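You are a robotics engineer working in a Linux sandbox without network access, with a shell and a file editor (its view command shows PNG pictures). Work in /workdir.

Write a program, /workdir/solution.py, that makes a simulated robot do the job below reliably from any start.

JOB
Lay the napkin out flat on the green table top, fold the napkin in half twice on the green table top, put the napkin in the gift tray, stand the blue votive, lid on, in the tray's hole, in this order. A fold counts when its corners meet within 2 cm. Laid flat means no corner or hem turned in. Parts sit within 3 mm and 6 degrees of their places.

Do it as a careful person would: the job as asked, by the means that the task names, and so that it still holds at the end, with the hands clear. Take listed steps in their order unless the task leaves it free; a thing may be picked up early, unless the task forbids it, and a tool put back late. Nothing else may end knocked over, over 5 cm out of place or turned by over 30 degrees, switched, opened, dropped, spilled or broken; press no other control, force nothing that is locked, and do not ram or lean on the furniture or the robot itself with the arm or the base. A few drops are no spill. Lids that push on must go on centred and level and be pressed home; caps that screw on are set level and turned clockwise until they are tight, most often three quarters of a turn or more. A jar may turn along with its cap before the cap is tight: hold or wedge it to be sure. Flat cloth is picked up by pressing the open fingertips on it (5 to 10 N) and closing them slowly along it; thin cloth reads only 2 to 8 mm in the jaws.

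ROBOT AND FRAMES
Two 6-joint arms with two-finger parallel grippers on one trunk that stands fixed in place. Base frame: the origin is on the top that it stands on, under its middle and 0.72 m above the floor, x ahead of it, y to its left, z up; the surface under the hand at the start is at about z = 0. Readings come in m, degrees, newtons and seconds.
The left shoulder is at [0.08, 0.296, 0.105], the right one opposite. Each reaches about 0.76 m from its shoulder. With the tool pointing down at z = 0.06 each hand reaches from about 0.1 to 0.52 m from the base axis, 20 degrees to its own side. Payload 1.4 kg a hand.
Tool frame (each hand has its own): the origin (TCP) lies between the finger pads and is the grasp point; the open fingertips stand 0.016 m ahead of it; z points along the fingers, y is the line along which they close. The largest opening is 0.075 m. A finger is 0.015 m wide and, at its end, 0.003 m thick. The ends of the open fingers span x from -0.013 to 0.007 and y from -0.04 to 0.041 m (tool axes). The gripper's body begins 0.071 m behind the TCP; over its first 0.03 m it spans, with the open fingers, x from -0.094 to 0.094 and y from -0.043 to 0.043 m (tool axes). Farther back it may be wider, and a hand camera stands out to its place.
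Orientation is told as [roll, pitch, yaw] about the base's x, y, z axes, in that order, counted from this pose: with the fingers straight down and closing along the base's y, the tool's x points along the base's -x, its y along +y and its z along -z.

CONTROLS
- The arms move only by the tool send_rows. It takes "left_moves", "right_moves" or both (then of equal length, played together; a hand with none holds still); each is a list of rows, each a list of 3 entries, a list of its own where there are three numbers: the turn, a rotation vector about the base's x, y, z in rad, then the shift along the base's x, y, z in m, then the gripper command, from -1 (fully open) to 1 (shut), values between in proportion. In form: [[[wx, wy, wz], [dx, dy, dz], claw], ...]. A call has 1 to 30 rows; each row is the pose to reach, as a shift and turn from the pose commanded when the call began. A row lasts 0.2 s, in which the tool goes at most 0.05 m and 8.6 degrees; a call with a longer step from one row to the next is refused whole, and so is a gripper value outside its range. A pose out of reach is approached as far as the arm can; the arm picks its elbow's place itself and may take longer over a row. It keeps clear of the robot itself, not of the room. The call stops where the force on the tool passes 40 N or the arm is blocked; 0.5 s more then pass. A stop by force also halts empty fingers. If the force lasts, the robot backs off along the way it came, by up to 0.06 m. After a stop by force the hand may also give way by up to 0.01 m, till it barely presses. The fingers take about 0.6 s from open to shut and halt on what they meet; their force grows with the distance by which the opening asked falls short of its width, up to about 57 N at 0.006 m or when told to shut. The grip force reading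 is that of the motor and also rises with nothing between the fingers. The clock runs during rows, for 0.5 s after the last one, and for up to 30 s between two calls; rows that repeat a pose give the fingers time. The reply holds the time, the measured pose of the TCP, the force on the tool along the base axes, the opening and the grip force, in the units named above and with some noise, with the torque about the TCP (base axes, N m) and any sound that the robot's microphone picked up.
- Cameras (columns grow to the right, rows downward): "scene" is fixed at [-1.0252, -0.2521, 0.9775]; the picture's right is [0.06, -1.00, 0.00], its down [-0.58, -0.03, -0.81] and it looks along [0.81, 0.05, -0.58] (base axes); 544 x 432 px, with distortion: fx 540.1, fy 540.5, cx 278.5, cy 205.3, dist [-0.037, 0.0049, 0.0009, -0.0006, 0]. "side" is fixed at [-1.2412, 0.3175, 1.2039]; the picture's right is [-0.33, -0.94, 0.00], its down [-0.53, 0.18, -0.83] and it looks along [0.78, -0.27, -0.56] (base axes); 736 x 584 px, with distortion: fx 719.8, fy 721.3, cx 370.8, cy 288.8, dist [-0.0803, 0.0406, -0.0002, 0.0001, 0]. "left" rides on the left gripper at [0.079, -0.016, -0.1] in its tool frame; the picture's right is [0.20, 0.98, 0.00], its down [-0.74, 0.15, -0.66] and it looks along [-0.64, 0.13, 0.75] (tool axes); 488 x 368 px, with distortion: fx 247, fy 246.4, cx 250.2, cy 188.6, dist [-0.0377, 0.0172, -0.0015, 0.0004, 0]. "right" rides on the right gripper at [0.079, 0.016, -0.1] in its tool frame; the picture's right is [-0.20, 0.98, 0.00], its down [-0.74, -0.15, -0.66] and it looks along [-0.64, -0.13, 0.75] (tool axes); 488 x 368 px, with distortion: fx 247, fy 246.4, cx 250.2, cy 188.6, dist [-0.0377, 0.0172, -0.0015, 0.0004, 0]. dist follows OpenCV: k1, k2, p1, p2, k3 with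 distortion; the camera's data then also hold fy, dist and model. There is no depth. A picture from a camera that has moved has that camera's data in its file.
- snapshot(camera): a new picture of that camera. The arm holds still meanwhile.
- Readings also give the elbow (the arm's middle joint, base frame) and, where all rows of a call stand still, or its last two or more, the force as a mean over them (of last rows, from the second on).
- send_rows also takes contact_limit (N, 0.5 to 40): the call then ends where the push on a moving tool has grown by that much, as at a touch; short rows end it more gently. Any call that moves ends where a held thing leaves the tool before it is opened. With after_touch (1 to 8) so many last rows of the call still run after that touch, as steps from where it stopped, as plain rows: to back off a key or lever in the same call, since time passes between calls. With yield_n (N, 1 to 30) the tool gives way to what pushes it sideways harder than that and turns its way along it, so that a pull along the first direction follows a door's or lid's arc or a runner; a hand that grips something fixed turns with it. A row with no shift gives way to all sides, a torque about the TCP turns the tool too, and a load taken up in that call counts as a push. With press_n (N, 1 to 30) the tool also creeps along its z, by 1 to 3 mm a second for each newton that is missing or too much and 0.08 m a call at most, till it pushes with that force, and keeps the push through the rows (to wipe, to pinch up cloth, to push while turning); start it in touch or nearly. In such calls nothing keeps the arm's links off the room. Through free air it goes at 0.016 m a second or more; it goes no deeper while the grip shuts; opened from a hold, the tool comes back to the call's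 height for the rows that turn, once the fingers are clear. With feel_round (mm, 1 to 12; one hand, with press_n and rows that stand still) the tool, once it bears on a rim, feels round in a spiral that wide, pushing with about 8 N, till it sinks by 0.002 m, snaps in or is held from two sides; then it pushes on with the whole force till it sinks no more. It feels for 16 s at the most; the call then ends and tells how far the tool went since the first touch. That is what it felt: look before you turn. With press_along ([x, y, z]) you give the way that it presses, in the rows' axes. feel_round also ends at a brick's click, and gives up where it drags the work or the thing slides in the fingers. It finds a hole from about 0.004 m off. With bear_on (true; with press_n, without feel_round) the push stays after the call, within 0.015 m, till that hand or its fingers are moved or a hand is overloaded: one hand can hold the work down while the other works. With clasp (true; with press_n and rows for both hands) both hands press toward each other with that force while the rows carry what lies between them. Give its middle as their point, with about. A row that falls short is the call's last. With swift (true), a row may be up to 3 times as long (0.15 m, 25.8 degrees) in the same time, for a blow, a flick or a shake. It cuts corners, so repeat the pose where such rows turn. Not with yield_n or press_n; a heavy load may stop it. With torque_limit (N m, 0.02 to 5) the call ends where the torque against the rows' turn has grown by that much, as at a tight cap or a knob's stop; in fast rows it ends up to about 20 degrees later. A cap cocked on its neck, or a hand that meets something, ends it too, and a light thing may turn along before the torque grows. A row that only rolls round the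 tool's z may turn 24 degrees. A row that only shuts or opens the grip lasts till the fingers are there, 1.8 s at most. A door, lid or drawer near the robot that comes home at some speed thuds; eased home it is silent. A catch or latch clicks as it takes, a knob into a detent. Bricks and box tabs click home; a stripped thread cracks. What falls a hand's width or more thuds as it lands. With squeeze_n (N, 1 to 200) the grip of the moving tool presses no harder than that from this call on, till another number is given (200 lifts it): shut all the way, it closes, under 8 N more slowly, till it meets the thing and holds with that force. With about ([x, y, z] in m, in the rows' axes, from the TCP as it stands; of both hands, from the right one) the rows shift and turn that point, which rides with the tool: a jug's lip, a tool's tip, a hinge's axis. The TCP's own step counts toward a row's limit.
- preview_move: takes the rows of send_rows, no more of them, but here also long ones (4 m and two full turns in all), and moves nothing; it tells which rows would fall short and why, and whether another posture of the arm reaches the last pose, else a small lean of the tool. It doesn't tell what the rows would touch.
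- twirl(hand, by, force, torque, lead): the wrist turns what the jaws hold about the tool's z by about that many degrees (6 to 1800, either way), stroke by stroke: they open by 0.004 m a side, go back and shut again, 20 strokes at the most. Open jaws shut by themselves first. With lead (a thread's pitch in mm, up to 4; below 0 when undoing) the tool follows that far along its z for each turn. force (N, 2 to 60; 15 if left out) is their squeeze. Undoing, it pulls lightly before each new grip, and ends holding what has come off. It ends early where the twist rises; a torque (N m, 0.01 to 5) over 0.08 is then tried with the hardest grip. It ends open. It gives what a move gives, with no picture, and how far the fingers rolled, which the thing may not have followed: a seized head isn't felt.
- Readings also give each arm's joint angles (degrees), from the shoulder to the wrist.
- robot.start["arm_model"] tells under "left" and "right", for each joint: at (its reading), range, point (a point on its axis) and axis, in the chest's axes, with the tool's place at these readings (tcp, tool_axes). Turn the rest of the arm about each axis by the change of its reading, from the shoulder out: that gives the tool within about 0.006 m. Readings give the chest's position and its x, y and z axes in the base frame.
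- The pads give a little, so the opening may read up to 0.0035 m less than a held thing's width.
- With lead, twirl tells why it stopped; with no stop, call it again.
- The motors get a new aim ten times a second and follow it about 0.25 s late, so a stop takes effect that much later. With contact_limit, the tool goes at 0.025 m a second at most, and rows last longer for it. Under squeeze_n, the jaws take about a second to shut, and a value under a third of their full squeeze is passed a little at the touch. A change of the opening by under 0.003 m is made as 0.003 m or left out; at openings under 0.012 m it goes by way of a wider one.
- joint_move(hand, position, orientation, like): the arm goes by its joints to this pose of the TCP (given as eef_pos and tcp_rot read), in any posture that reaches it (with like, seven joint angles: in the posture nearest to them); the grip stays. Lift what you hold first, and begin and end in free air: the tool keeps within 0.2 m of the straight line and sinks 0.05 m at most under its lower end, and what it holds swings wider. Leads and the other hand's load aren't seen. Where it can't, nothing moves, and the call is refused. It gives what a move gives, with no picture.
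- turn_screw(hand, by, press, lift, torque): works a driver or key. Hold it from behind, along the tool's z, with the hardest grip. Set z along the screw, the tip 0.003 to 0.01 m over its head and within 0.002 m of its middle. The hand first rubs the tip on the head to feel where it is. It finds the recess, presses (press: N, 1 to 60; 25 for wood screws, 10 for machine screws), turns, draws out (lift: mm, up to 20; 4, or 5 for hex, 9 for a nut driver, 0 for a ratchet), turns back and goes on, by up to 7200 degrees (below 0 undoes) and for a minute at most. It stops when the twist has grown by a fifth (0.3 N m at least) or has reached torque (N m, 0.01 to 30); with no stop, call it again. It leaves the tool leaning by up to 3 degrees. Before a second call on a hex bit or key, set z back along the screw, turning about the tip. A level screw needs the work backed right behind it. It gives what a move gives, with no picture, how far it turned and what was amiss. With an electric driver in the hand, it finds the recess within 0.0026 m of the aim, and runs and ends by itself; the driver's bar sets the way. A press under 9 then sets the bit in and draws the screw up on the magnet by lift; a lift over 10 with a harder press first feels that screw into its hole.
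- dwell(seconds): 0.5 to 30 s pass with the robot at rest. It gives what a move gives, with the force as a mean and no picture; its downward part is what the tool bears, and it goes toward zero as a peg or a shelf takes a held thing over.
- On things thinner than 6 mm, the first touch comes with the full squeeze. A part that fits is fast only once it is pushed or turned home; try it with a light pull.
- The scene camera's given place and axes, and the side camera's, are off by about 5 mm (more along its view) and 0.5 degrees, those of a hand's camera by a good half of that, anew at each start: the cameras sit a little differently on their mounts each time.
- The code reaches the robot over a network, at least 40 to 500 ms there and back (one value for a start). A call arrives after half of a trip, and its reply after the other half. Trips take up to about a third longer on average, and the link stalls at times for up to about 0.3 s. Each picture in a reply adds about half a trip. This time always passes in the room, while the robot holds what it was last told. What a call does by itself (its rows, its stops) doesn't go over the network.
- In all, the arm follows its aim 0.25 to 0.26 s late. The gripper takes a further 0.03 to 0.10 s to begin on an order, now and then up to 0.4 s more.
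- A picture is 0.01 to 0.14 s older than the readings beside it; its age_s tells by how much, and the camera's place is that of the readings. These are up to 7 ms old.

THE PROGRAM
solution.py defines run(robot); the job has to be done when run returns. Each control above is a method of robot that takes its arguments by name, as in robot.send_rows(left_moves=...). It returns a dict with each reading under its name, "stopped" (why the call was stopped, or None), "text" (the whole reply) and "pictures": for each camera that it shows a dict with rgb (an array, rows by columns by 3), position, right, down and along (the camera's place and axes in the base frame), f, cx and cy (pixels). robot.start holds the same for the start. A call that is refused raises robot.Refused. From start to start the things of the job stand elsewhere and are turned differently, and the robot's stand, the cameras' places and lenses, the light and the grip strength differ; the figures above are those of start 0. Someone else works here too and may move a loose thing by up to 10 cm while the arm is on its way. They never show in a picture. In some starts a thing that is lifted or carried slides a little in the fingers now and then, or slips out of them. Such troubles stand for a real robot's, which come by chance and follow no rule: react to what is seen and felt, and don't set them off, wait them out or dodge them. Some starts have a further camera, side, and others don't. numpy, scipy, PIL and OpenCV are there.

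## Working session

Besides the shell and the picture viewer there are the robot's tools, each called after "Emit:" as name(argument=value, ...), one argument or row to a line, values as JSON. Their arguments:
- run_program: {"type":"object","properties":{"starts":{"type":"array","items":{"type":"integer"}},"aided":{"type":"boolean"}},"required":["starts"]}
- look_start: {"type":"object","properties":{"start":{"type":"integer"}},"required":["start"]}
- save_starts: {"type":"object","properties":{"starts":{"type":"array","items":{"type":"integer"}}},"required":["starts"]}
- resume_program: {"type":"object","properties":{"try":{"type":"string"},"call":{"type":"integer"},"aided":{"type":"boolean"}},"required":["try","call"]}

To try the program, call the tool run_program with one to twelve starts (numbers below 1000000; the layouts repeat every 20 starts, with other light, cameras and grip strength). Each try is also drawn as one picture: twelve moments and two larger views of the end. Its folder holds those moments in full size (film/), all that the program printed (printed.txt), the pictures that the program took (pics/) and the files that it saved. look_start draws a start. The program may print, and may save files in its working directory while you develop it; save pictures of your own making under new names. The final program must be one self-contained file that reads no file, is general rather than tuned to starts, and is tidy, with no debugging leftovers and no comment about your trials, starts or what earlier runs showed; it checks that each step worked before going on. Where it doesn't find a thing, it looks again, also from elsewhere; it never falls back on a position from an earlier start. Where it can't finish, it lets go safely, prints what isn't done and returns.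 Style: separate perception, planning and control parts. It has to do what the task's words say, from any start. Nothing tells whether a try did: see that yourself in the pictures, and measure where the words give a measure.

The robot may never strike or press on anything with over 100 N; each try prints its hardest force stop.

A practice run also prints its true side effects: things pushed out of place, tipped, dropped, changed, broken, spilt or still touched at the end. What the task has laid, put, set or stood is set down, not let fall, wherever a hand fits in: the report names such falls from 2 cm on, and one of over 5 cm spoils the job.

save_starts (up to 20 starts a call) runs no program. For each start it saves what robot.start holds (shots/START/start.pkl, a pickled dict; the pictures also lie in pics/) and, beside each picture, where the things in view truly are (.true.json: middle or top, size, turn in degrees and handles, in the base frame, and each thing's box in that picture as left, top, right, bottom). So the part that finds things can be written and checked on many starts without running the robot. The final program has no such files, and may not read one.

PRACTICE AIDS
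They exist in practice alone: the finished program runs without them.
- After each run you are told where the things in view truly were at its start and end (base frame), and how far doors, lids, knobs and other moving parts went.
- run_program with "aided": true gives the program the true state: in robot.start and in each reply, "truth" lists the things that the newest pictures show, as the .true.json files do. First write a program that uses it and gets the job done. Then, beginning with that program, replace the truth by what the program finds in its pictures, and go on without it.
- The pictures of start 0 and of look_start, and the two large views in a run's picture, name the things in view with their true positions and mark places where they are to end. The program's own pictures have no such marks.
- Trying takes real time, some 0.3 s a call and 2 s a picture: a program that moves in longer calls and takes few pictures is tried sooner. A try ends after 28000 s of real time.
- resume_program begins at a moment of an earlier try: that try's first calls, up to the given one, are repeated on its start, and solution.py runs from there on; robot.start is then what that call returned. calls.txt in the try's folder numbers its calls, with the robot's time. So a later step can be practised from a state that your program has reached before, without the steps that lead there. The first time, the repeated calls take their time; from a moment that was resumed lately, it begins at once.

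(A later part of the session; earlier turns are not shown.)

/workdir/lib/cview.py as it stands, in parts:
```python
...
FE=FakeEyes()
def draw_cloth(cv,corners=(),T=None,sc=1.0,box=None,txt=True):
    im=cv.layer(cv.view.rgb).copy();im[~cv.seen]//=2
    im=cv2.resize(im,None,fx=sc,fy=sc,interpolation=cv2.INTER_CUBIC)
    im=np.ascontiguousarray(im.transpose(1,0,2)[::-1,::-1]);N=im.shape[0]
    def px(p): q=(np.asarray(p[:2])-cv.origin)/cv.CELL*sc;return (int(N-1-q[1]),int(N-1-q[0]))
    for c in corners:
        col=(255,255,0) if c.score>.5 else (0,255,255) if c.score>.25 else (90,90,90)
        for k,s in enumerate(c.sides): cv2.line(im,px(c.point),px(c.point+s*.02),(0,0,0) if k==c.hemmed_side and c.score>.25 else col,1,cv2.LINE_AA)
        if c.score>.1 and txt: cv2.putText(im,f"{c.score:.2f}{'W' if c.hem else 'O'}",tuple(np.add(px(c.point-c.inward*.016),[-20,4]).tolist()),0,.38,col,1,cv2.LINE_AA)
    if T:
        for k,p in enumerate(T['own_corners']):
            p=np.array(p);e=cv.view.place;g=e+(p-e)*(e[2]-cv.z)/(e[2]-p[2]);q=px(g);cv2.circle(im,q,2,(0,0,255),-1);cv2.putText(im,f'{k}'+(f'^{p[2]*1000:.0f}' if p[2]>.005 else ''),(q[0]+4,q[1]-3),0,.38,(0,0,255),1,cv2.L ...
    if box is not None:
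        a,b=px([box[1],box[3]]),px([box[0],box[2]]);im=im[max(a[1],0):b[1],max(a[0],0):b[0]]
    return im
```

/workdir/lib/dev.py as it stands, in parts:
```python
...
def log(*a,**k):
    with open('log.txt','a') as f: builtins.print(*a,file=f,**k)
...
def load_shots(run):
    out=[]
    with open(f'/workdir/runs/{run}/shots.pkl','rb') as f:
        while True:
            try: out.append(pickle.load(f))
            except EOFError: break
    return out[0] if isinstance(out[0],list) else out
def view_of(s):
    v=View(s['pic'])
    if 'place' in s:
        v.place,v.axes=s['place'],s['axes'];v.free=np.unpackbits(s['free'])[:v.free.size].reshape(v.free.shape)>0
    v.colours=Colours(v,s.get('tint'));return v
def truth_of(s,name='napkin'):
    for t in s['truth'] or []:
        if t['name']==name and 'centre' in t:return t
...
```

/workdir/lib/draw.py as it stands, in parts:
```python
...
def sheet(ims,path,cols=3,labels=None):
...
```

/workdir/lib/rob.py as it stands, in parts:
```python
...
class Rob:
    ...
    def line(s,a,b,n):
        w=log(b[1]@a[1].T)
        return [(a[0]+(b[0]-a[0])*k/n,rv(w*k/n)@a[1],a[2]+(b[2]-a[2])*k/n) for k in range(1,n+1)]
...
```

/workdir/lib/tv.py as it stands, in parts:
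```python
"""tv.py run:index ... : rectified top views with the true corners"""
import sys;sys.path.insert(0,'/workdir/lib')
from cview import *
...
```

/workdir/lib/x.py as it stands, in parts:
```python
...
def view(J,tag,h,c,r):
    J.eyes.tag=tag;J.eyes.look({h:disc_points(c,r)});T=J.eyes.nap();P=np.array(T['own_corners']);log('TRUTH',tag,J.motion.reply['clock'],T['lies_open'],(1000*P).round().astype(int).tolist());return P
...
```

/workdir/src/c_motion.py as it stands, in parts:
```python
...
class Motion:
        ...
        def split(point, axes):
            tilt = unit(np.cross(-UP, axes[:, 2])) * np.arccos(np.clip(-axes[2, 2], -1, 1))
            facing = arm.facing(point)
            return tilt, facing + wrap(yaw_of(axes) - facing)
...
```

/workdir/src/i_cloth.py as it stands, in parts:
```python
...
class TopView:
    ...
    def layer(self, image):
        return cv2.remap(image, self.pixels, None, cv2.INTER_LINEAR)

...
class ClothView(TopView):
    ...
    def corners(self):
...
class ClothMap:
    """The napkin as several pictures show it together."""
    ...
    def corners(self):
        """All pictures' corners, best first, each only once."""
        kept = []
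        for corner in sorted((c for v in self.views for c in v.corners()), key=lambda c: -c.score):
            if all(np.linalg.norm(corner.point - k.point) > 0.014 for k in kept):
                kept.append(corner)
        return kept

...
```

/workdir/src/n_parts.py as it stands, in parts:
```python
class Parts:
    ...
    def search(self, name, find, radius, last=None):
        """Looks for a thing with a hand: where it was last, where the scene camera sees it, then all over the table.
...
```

View /workdir/view/a.png

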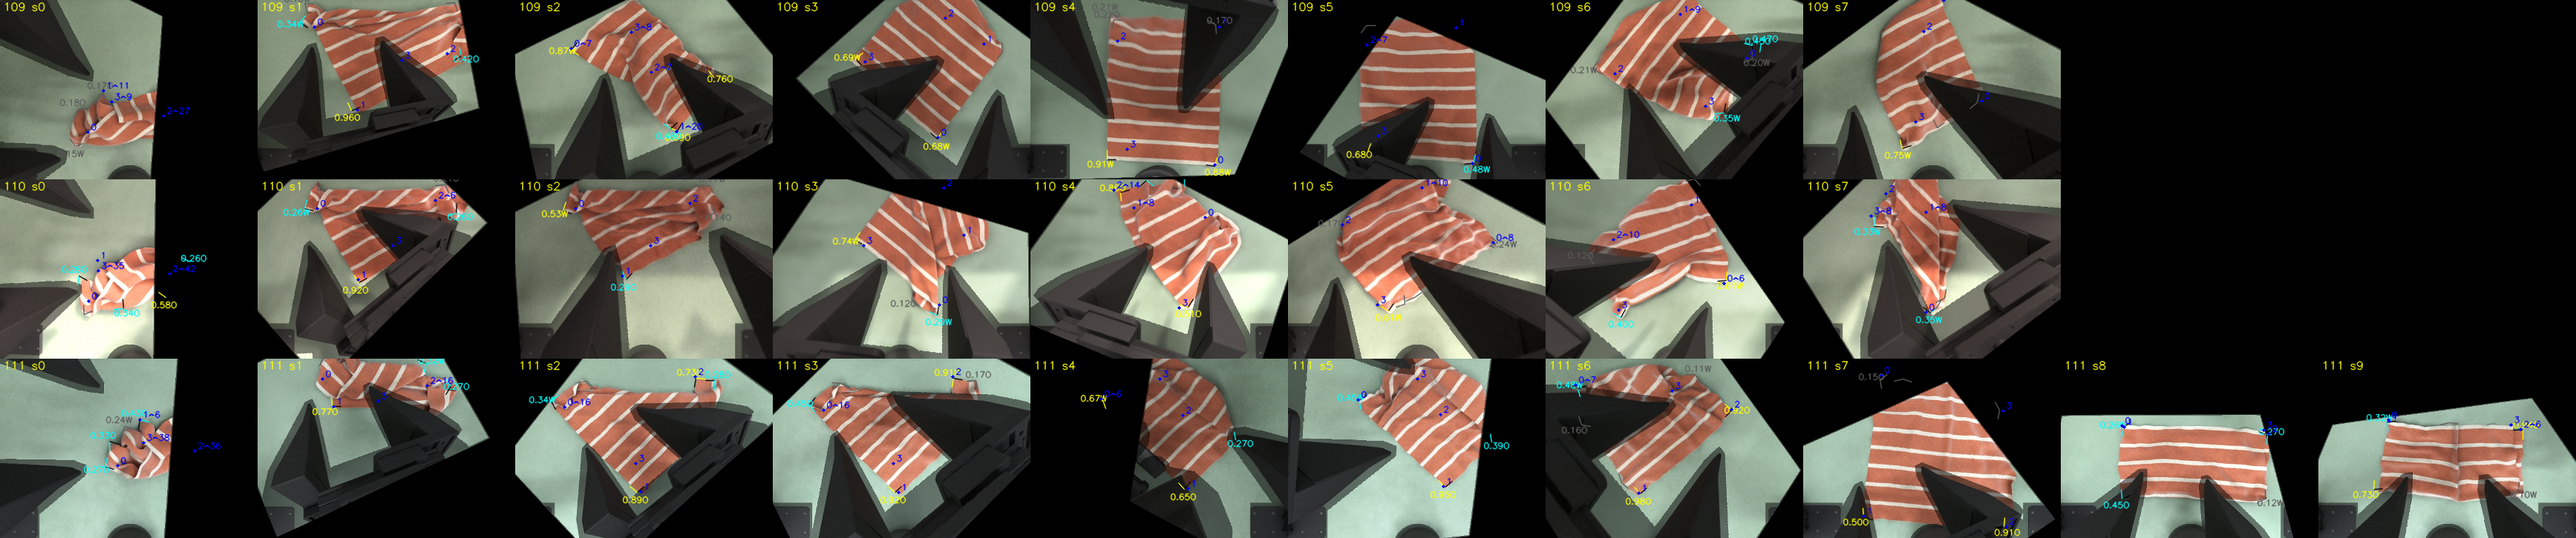

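```bash
cd /workdir; cat src/i_cloth.py lib/draw.py lib/dev.py; grep -v "^    true" runs/054_start109/log.txt | cut -c1-220
```

```text
SIDE = 0.312                             # the napkin
STRIPE_PERIOD, STRIPE_WIDTH = 0.039, 0.0097


class TopView:
    """A picture laid onto a level plane, one cell a millimetre; x runs along the columns."""

    CELL = 0.001

    def __init__(self, view, centre, reach, z=0.001):
        self.view, self.z = view, z
        self.origin = np.asarray(centre[:2], float) - reach
        steps = np.arange(0, 2 * reach, self.CELL)
        self.points = np.dstack(np.meshgrid(steps + self.origin[0], steps + self.origin[1], [z]))
        self.pixels = view.project(self.points).astype(np.float32)
        self.seen = view.shows(self.pixels)
        self.red, self.blue, self.light = (self.layer(x) for x in (view.colours.red, view.colours.blue, view.colours.light))

    def layer(self, image):
        return cv2.remap(image, self.pixels, None, cv2.INTER_LINEAR)

    def at(self, layer, xy):
        return sample_at(layer.astype(np.float32, copy=False), (np.asarray(xy) - self.origin) / self.CELL)

    def outline(self, mask):
        """The mask's outer contours, anticlockwise, with points a millimetre apart."""
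        loops = []
        for contour in cv2.findContours(mask.astype(np.uint8), cv2.RETR_EXTERNAL, cv2.CHAIN_APPROX_NONE)[0]:
            if len(contour) > 40:
                points = ndimage.gaussian_filter1d(contour[::-1, 0] * self.CELL + self.origin, 1.2, axis=0, mode="wrap")
                arc = np.r_[0, np.cumsum(np.linalg.norm(np.diff(points, axis=0), axis=1))]
                even = np.arange(0, arc[-1], self.CELL)
                loops.append(np.c_[np.interp(even, arc, points[:, 0]), np.interp(even, arc, points[:, 1])])
        return loops


class Corner:
    """A pointed place of the cloth's outline. `sides` are the directions of its two edges, the
    cloth lying to the left of the first; `score` tells how much it looks like a corner of the napkin."""

    def __init__(self, point, sides, score, hem, hemmed_side, eye):
        self.point, self.sides, self.score = point, sides, score
        self.hem, self.hemmed_side = hem, hemmed_side     # white hem or not; the side that the stripes run along
        self.eye = eye

    @property
    def inward(self):
        return unit(self.sides.sum(0))


class ClothView(TopView):
    """The napkin in one picture."""

    def __init__(self, view, centre, reach, open_table, z=0.001):
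        super().__init__(view, centre, reach, z)
        self.seen &= open_table(self.points, view.place)
        self._mend_clipping()
        orange = (self.red > 0.5) & (self.blue > -0.45 * self.red) & self.seen
        orange = cv2.morphologyEx(orange.astype(np.uint8), cv2.MORPH_OPEN, np.ones((3, 3), np.uint8))
        near = cv2.distanceTransform(1 - orange, cv2.DIST_L2, 3) < 0.016 / self.CELL
        self.cloth = ndimage.binary_opening((self.red > 0.135) & near & self.seen, iterations=2)
        self.table = self.seen & (self.red < 0.135)
        self.area = self.cloth.sum() * self.CELL ** 2

    def _mend_clipping(self):
        """Where the picture clips, white stripes lose their hue, and glare on the table looks like them."""
        level = self.layer(self.view.colours.brightest)
        disc = cv2.getStructuringElement(cv2.MORPH_ELLIPSE, (17, 17))
        glare = cv2.morphologyEx(((level > 226) & (self.red < 0.3)).astype(np.uint8), cv2.MORPH_OPEN, disc)
        glare = ndimage.binary_dilation(glare, iterations=6) & (self.red < 0.3)
        self.red = np.where(glare, 0.0, np.maximum(self.red, 0.25 * np.clip((level - 226) / 20, 0, 1))).astype(np.float32)

    def edge_line(self, points):
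        """A point and the direction of the line through a piece of outline, and how far the piece strays from it."""
        along = unit(points[-1] - points[0])
        outward, steps = np.array([along[1], -along[0]]), np.arange(-0.005, 0.0041, 0.0005)
        points = points + half_way(self.at(self.red, points[:, None] + steps[:, None] * outward), steps)[:, None] * outward
        middle = points.mean(0)
        direction = np.linalg.svd(points - middle, full_matrices=False)[2][0]
        direction *= np.sign(direction @ along)
        return middle, direction, float(np.std((points - middle) @ left_of(direction)))

    def corners(self):
        found = []
        for loop in self.outline(self.cloth):
            ahead, behind = np.roll(loop, -11, 0) - loop, np.roll(loop, 11, 0) - loop
            angle = (np.arctan2(behind[:, 1], behind[:, 0]) - np.arctan2(ahead[:, 1], ahead[:, 0])) % (2 * np.pi)
            for i in np.nonzero((angle == ndimage.minimum_filter1d(angle, 21, mode="wrap")) & (angle < np.radians(135)))[0]:
                around = np.roll(loop, 30 - i, 0)[:61]
                outside = loop[i] + 0.006 * np.array([heading(a) for a in np.linspace(0, 6.28, 12)])
                if len(around) == 61 and self.at(self.seen, outside).min() > 0.5:
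                    found.append(self._judge(around))
        return sorted(found, key=lambda c: -c.score)

    def _judge(self, around):
        """The corner at the middle of 61 points of outline."""
        (a, first, stray_a), (b, second, stray_b) = self.edge_line(around[35:50]), self.edge_line(around[11:26])
        sides, apex = np.array([first, -second]), around[30]
        angle = (bearing(sides[1]) - bearing(sides[0])) % (2 * np.pi)
        point = apex
        if np.radians(50) < angle < np.radians(140):
            point = crossing(a, first, b, second)
        blunt = max((apex - point) @ unit(sides.sum(0)) - 0.003, 0.0)
        if blunt > 0.003:
            point = apex
        steps = np.arange(0.003, 0.046, 0.0015)
        u, v = np.meshgrid(steps, steps, indexing="ij")
        patch = point + u[..., None] * sides[0] + v[..., None] * sides[1]
        red = self.at(self.red, patch)
        whiteness = np.clip((np.percentile(red, 75) * 0.93 - red) / 0.36, 0, 1)
        weight = np.exp(-(u * u + v * v) / (2 * 0.02 ** 2)) * self.at(self.seen, patch)
        missing = np.average(red < 0.135, weights=weight + 1e-9)
        fits = []
        for hemmed_side, depth in enumerate((v, u)):
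            for hem in (True, False):
                phase = wrap((depth if hem else -depth) - STRIPE_WIDTH / 2, STRIPE_PERIOD)
                phase = np.where(hem | (depth > STRIPE_WIDTH), phase, 1.0)
                white = np.clip((STRIPE_WIDTH / 2 - np.abs(phase)) / 0.004 + 0.5, 0, 1)
                fits.append((np.average(np.abs(white - whiteness), weights=weight + 1e-9), hem, hemmed_side))
        misfit, hem, hemmed_side = min(fits)
        faults = np.array([(angle - np.pi / 2) / np.radians(14), blunt / 0.002, max(stray_a, stray_b) / 0.0009,
                           misfit / 0.2, missing / 0.2])
        corner = Corner(point, sides, float(1 / (1 + 0.25 * faults @ faults) ** 2), hem, hemmed_side, self.view.place)
        corner.faults = faults
        return corner


class ClothMap:
    """The napkin as several pictures show it together."""

    def __init__(self, centre, reach, open_table):
        self.centre, self.reach, self.open_table = centre, reach, open_table
        self.views = []

    def add(self, view):
        latest = ClothView(view, self.centre, self.reach, self.open_table)
        self.views.append(latest)
        self.table = np.any([v.table for v in self.views], axis=0)
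        self.cloth = np.any([v.cloth for v in self.views], axis=0) & ~self.table
        if self.cloth.any():
            self.cloth &= largest_part(ndimage.binary_dilation(self.cloth, iterations=25))
        self.points = latest.points[self.cloth]
        self.area = self.cloth.sum() * latest.CELL ** 2

    def unseen_rim(self):
        """Points next to the cloth that no picture has shown yet."""
        grid = self.views[0]
        rim = ndimage.binary_dilation(self.cloth, iterations=10) & ~np.any([v.seen for v in self.views], axis=0)
        points = grid.points[rim]
        return points[self.open_table(points, np.array([0.2, 0.0, 1.0]))]

    def corners(self):
        """All pictures' corners, best first, each only once."""
        kept = []
        for corner in sorted((c for v in self.views for c in v.corners()), key=lambda c: -c.score):
            if all(np.linalg.norm(corner.point - k.point) > 0.014 for k in kept):
                kept.append(corner)
        return kept

    def edge_from(self, corner, side):
        """The outline from a corner on, along one of its sides, for as long as it leads away from it."""
        loops = self.views[0].outline(self.cloth)
        if not loops:
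            return np.zeros((0, 2))
        loop = min(loops, key=lambda points: np.linalg.norm(points - corner.point, axis=1).min())[::1 - 2 * side]
        points = np.roll(loop, -np.argmin(np.linalg.norm(loop - corner.point, axis=1)), 0)[:340]
        distance = np.linalg.norm(points - corner.point, axis=1)
        astray = np.nonzero((np.maximum.accumulate(distance) > distance + 0.006)
                            | (distance < 0.8 * np.arange(len(points)) * TopView.CELL - 0.012))[0]
        return points[:astray[0]] if len(astray) else points

    def has_moved(self, view, tolerance):
        """Whether a new picture shows bare table well inside the cloth's outline."""
        inside = cv2.distanceTransform(self.cloth.astype(np.uint8), cv2.DIST_L2, 3) > tolerance / TopView.CELL
        seen = ClothView(view, self.centre, self.reach, self.open_table)
        steep = np.linalg.norm(seen.points - view.place, axis=-1) < 1.7 * view.place[2]
        return np.sum(inside & steep & seen.table) > 300

    def rectangle(self):
        """The smallest rectangle round the cloth: its corners, anticlockwise, and the share that the cloth fills."""
        box = cv2.boxPoints(cv2.minAreaRect(self.points[:, :2].astype(np.float32) * 1000)).astype(float) / 1000
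        box = box[np.argsort([bearing(p - box.mean(0)) for p in box])]
        return box, self.area / np.prod(np.linalg.norm(box[1:3] - box[:2], axis=1) + TopView.CELL)

    def quadrangle(self):
        """Where the lines along the cloth's four sides meet: near right, far right, far left, near left."""
        box, outline = self.rectangle()[0], np.vstack(self.views[0].outline(self.cloth))
        lines = []
        for start, end in zip(box, np.roll(box, -1, 0)):
            along = unit(end - start)
            share, depth = (outline - start) @ along / np.linalg.norm(end - start), (outline - start) @ left_of(along)
            points = outline[(np.abs(share - 0.5) < 0.42) & (depth < 0.04)]
            line = cv2.fitLine(points.astype(np.float32) * 1000, cv2.DIST_L1, 0, 0.01, 0.01)[:, 0] if len(points) > 40 else None
            lines.append((start, along) if line is None else (line[2:] / 1000, line[:2].astype(float)))
        return np.array([crossing(*lines[i - 1], *lines[i]) for i in range(4)])
import numpy as np, cv2
from cam import Cam
def seg(a,b,n=30): return np.linspace(a,b,n)
def circ(c,r,n=40): t=np.linspace(0,2*np.pi,n); return np.c_[c[0]+r*np.cos(t),c[1]+r*np.sin(t),np.full(n,c[2])]
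def rect(x0,x1,y0,y1,z): P=np.array([[x0,y0,z],[x1,y0,z],[x1,y1,z],[x0,y1,z],[x0,y0,z]]); return np.vstack([seg(P[i],P[i+1]) for i in range(4)])
def overlay(cam,curves,sc=1,col=(0,255,255),im=None):
    if im is None: im=cv2.resize(cam.rgb,None,fx=sc,fy=sc,interpolation=cv2.INTER_CUBIC)
    for P in curves:
        P=np.atleast_2d(P);q=(P-cam.C)@cam.R.T; ok=(q[:,2]>0.02)&(np.hypot(q[:,0],q[:,1])<1.6*q[:,2])
        uv=(cam.proj(P)+.5)*sc-.5
        if len(P)==1 and ok[0]: cv2.circle(im,tuple((uv[0]*16).astype(int)),3*16,col,1,cv2.LINE_AA,4)
        for i in range(len(P)-1):
            if ok[i] and ok[i+1]: cv2.line(im,tuple((uv[i]*16).astype(int)),tuple((uv[i+1]*16).astype(int)),col,1,cv2.LINE_AA,4)
    return im
def sheet(ims,path,cols=3,labels=None):
    h=max(i.shape[0] for i in ims);w=max(i.shape[1] for i in ims);rows=-(-len(ims)//cols)
    W=np.zeros((rows*h,cols*w,3),np.uint8)
    for k,i in enumerate(ims):
        i=np.ascontiguousarray(i if i.ndim==3 else np.dstack([i]*3)).copy()
        cv2.putText(i,str(k if labels is None else labels[k]),(4,14),0,.5,(255,255,0),1,cv2.LINE_AA)
        W[k//cols*h:k//cols*h+i.shape[0],k%cols*w:k%cols*w+i.shape[1]]=i
    cv2.imwrite(path,W[:,:,::-1])
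import pickle, glob, numpy as np, builtins, time, copy
for f in sorted(glob.glob('/workdir/src/[a-y]_*.py')): exec(compile(open(f).read(),f,'exec'))
np.set_printoptions(precision=3,suppress=True,linewidth=170)
S0=pickle.load(open('/workdir/shots/0/start.pkl','rb'));MODEL=S0['arm_model']
R=np.radians
def log(*a,**k):
    with open('log.txt','a') as f: builtins.print(*a,file=f,**k)
def slim(r): return {k:v for k,v in r.items() if k not in('pictures','text','arm_model','truth')}
class DevEyes(Eyes):
    """saves every prepared view"""
    def __init__(s,m,start): s.shots=[];s.tag='start';s.truth=start.get('truth');super().__init__(m,start)
    def picture(s,c):
        r=s.motion.robot.snapshot(camera=c);s.truth=r.get('truth');return s._prepare(c,r['pictures'][c])
    def _prepare(s,c,p):
        v=super()._prepare(c,p)
        rec=dict(cam=c,tag=s.tag,pic=p,truth=s.truth,state=slim(s.motion.reply),place=v.place,axes=v.axes,free=np.packbits(v.free),tint=v.colours.tint)
        with open('shots.pkl','ab') as f: pickle.dump(rec,f)
        v.index=len(s.shots);s.shots.append(1);return v
    def nap(s):
        for t in s.truth or []:
            if t['name']=='napkin':return t
def load_shots(run):
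    out=[]
    with open(f'/workdir/runs/{run}/shots.pkl','rb') as f:
        while True:
            try: out.append(pickle.load(f))
            except EOFError: break
    return out[0] if isinstance(out[0],list) else out
def view_of(s):
    v=View(s['pic'])
    if 'place' in s:
        v.place,v.axes=s['place'],s['axes'];v.free=np.unpackbits(s['free'])[:v.free.size].reshape(v.free.shape)>0
    v.colours=Colours(v,s.get('tint'));return v
def truth_of(s,name='napkin'):
    for t in s['truth'] or []:
        if t['name']==name and 'centre' in t:return t
def say(m,h,tag=''):
    L=m.reply;log(tag,h,L['clock'],'aim',m.aim(h)[0],'tip',m.tip(h)[0],'F',L[h+'_force'],'open',L[h+'_opening'],L[h+'_gripper_force'],(L['stopped'] or '')[:70])
SURVEY s0 t5 #4 views 2 area 0.24 [100, 229, 92, 274] 0.23 0.17O0:1
SPREAD pp promise 0.33 width 0.270-0.342 trail 180 cost 4.05 [[146, -138], [115, 130]] askew [0, 0]
   pinch l t17 #9 [123, 94] lean -8 yaw -0 tip [126, 84, 7] 0.0053 OK
   pinch r t17 #9 [152, -101] lean 8 yaw -0 tip [142, -88, 4] 0.0068 OK
   stretch False [-2, 218, 0] [0.0, -1.2, 2.9] [0.0, 1.7, 1.9]
SURVEY s1 t46 #21 views 4 area 0.51 [128, 343, 245, 221] 0.51 0.96O0:1 0.42O1:- 0.34W0:- 0.21W1:-
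SPREAD Cp promise 0.85 width 0.200-0.200 trail 55 cost 1.78 [[170, 76], [257, -105]] askew [-15, -15]
   pinch l t59 #26 [193, 57] lean 0 yaw -172 tip [198, 50, 3] 0.0012 OK
   pinch r t59 #26 [259, -68] lean -8 yaw 11 tip [250, -65, 3] 0.0017 OK
SURVEY s2 t84 #35 views 3 area 0.42 [130, 254, 167, 288] 0.42 0.87W1:0 0.76O1:- 0.69O0:1 0.48O0:1
SPREAD Cp promise 0.79 width 0.230-0.230 trail 55 cost 3.42 [[303, 158], [161, -24]] askew [-15, -15]
   pinch l t98 #40 [302, 125] lean -24 yaw -50 tip [299, 103, 6] 0.0018 OK
   pinch r t98 #40 [195, -16] lean 8 yaw -53 tip [203, -4, 3] 0.0035 OK
SURVEY s3 t123 #49 views 3 area 0.61 [206, 282, 248, 248] 0.59 0.69W0:- 0.68W1:0
SPREAD CC promise 0.70 width 0.249-0.312 trail 0 cost 0.57 [[284, 100], [108, -77]] askew [0, 0]
   pinch l t138 #54 [271, 76] lean -8 yaw -50 tip [261, 74, 4] 0.0023 OK
   pinch r t138 #54 [136, -63] lean 0 yaw 137 tip [145, -59, 3] 0.0017 OK
   stretch False [0, 196, 1] [0.5, -2.7, 2.0] [-0.7, 3.3, 1.9]
SURVEY s4 t168 #66 views 4 area 0.75 [313, 234, 311, 232] 0.73 0.91W0:- 0.88W1:0 0.22O0:- 0.21W1:- 0.17O0:1
SPREAD CC promise 0.83 width 0.235-0.312 trail 0 cost 1.30 [[64, 113], [49, -121]] askew [0, 0]
   ! send_rows 171.9  ['left hand out of reach, approached as far as the arm can: row 1 (row 1: joint 4 at its end (1 is at the shoulder); short by 0.033 m and 7.0 degrees)']
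   pinch l t182 #72 [69, 84] lean 16 yaw -3 tip [55, 72, 7] 0.0017 OK
   pinch r t182 #72 [65, -94] lean -8 yaw -6 tip [70, -84, 5] 0.002 OK
   stretch True [1, 171, -6] [-1.5, -0.9, -3.9] [-0.5, 1.0, 0.2]
SURVEY s5 t206 #82 views 3 area 0.73 [309, 247, 295, 237] 0.7 0.68O0:- 0.48W1:0
SPREAD Cp promise 0.62 width 0.230-0.230 trail 55 cost 3.02 [[81, 108], [57, -122]] askew [30, -30]
   ! send_rows 220.2  ["left hand out of reach, approached as far as the arm can: row 5 (row 5: the arm would meet the robot's body; short by 0.004 m and 0.0 degrees)"]
   pinch l t223 #88 [89, 78] lean -16 yaw -171 tip [82, 74, 9] 0.0023 OK
   pinch r t223 #88 [79, -91] lean 16 yaw -36 tip [74, -85, 5] 0.0016 OK
SURVEY s6 t248 #98 views 3 area 0.59 [194, 253, 258, 294] 0.57 0.47O0:- 0.45O1:- 0.35W0:- 0.21W0:- 0.20W1:0
SPREAD pC promise 0.39 width 0.170-0.170 trail -55 cost 3.17 [[200, 60], [166, -107]] askew [15, 15]
   pinch l t268 #104 [209, 24] lean 0 yaw 4 tip [206, 12, 4] 0.0014 OK
   pinch r t268 #104 [188, -87] lean 31 yaw -156 tip [210, -67, 9] 0.001 OK
   ! send_rows 291.2  ["right hand out of reach, approached as far as the arm can: row 7 (row 7: the arm would meet the robot's body; short by 0.03 m and 8.0 degrees)"]
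SURVEY s7 t300 #114 views 2 area 0.50 [268, 192, 247, 210] 0.48 0.75W0:- 0.33O0:- 0.05W1:0
FLAT False 0.48 t300 #114
```

```bash
cd /workdir; cat > lib/sv.py <<'EOF'
"""sv.py RUNPREFIX starts [cols] [scale] [first last]: sheet of the surveys as mosaics, with the holds chosen"""
import sys,re;sys.path.insert(0,'/workdir/lib')
from cview import *
def mosaic(M):
    num=0;den=0
    for v in M.views:
        d=cv2.distanceTransform(v.seen.astype(np.uint8),cv2.DIST_L2,3)
        w=(np.minimum(d,25)/25)**3*(v.view.place[2]/np.linalg.norm(v.points-v.view.place,axis=-1))**4
        im=v.layer(v.view.rgb).astype(np.float32);t=v.table
        im=im*(150/np.median(im[t].mean(-1))) if t.sum()>100 else im
        num=num+im*w[...,None];den=den+w
    return np.clip(num/np.maximum(den,1e-9)[...,None],0,255).astype(np.uint8)
def draw_map(M,T=None,holds=(),sc=.8,box=[.0,.43,-.26,.26],corners=None):
    g=M.views[0];im=cv2.resize(mosaic(M),None,fx=sc,fy=sc,interpolation=cv2.INTER_AREA if sc<1 else cv2.INTER_CUBIC)
    im=np.ascontiguousarray(im.transpose(1,0,2)[::-1,::-1]);N=im.shape[0]
    def px(p): q=(np.asarray(p[:2])-g.origin)/g.CELL*sc;return (int(N-1-q[1]),int(N-1-q[0]))
    for c in M.corners() if corners is None else corners:
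        if c.score<.2:continue
        col=(255,255,0) if c.score>.5 else (0,255,255)
        for k,s in enumerate(c.sides): cv2.line(im,px(c.point),px(c.point+s*.02),(0,0,0) if k==c.hemmed_side else col,1,cv2.LINE_AA)
        cv2.putText(im,f"{c.score:.2f}{'W' if c.hem else 'O'}"[1:],tuple(np.add(px(c.point-c.inward*.018),[-16,4]).tolist()),0,.4,col,1,cv2.LINE_AA)
    if T:
        for k,p in enumerate(T['own_corners']):
            q=px(p);cv2.circle(im,q,2,(0,0,255),-1);cv2.putText(im,f'{k}',(q[0]+4,q[1]-3),0,.45,(0,0,255),1,cv2.LINE_AA)
    for p in holds:cv2.circle(im,px(p),8,(255,0,255),2,cv2.LINE_AA)
    a,b=px([box[1],box[3]]),px([box[0],box[2]]);return im[max(a[1],0):b[1],max(a[0],0):b[0]]
def surveys(run):
    S=load_shots(run);tags=[]
    for s in S:
        if s['tag'] not in tags and re.fullmatch(r's\d+',s['tag']):tags.append(s['tag'])
    for t in tags:
        ss=[s for s in S if s['tag']==t and s['cam']!='scene'];M=ClothMap([.2,0],.36,FE.open_table)
        for s in ss:M.add(view_of(s))
        yield t,M,ss
if __name__=='__main__':
    run=sys.argv[1];ims=[];lab=[];a=sys.argv[3:];cols=int(a[0]) if a else 4;sc=float(a[1]) if len(a)>1 else .8
    for n in sys.argv[2].split(','):
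        txt=open(f'/workdir/runs/{run}_start{n}/log.txt').read().split('SURVEY ')[1:];H={}
        for b in txt:
            m=re.search(r'(?:SPREAD|HOLDS).*?(\[\[.*?\]\])',b);H[b.split()[0]]=np.array(eval(m[1]))/1000 if m else ()
        for t,M,ss in surveys(f'{run}_start{n}'):
            if len(a)>3 and not int(a[2])<=int(t[1:])<=int(a[3]):continue
            T=truth_of(ss[-1]);ims.append(draw_map(M,T,H.get(t,()),sc));lab.append(f"{n} {t} {T['lies_open'] if T else ''}")
    sheet(ims,'/workdir/view/a.png',cols,lab)
EOF
python lib/sv.py 054 109,110 4 0.9; cp view/a.png view/b.png; python lib/sv.py 054 107,108 4 0.9;cp view/a.png view/c.png; python lib/sv.py 054 106,111 4 0.9 0 7
```

```text
(no output)
```

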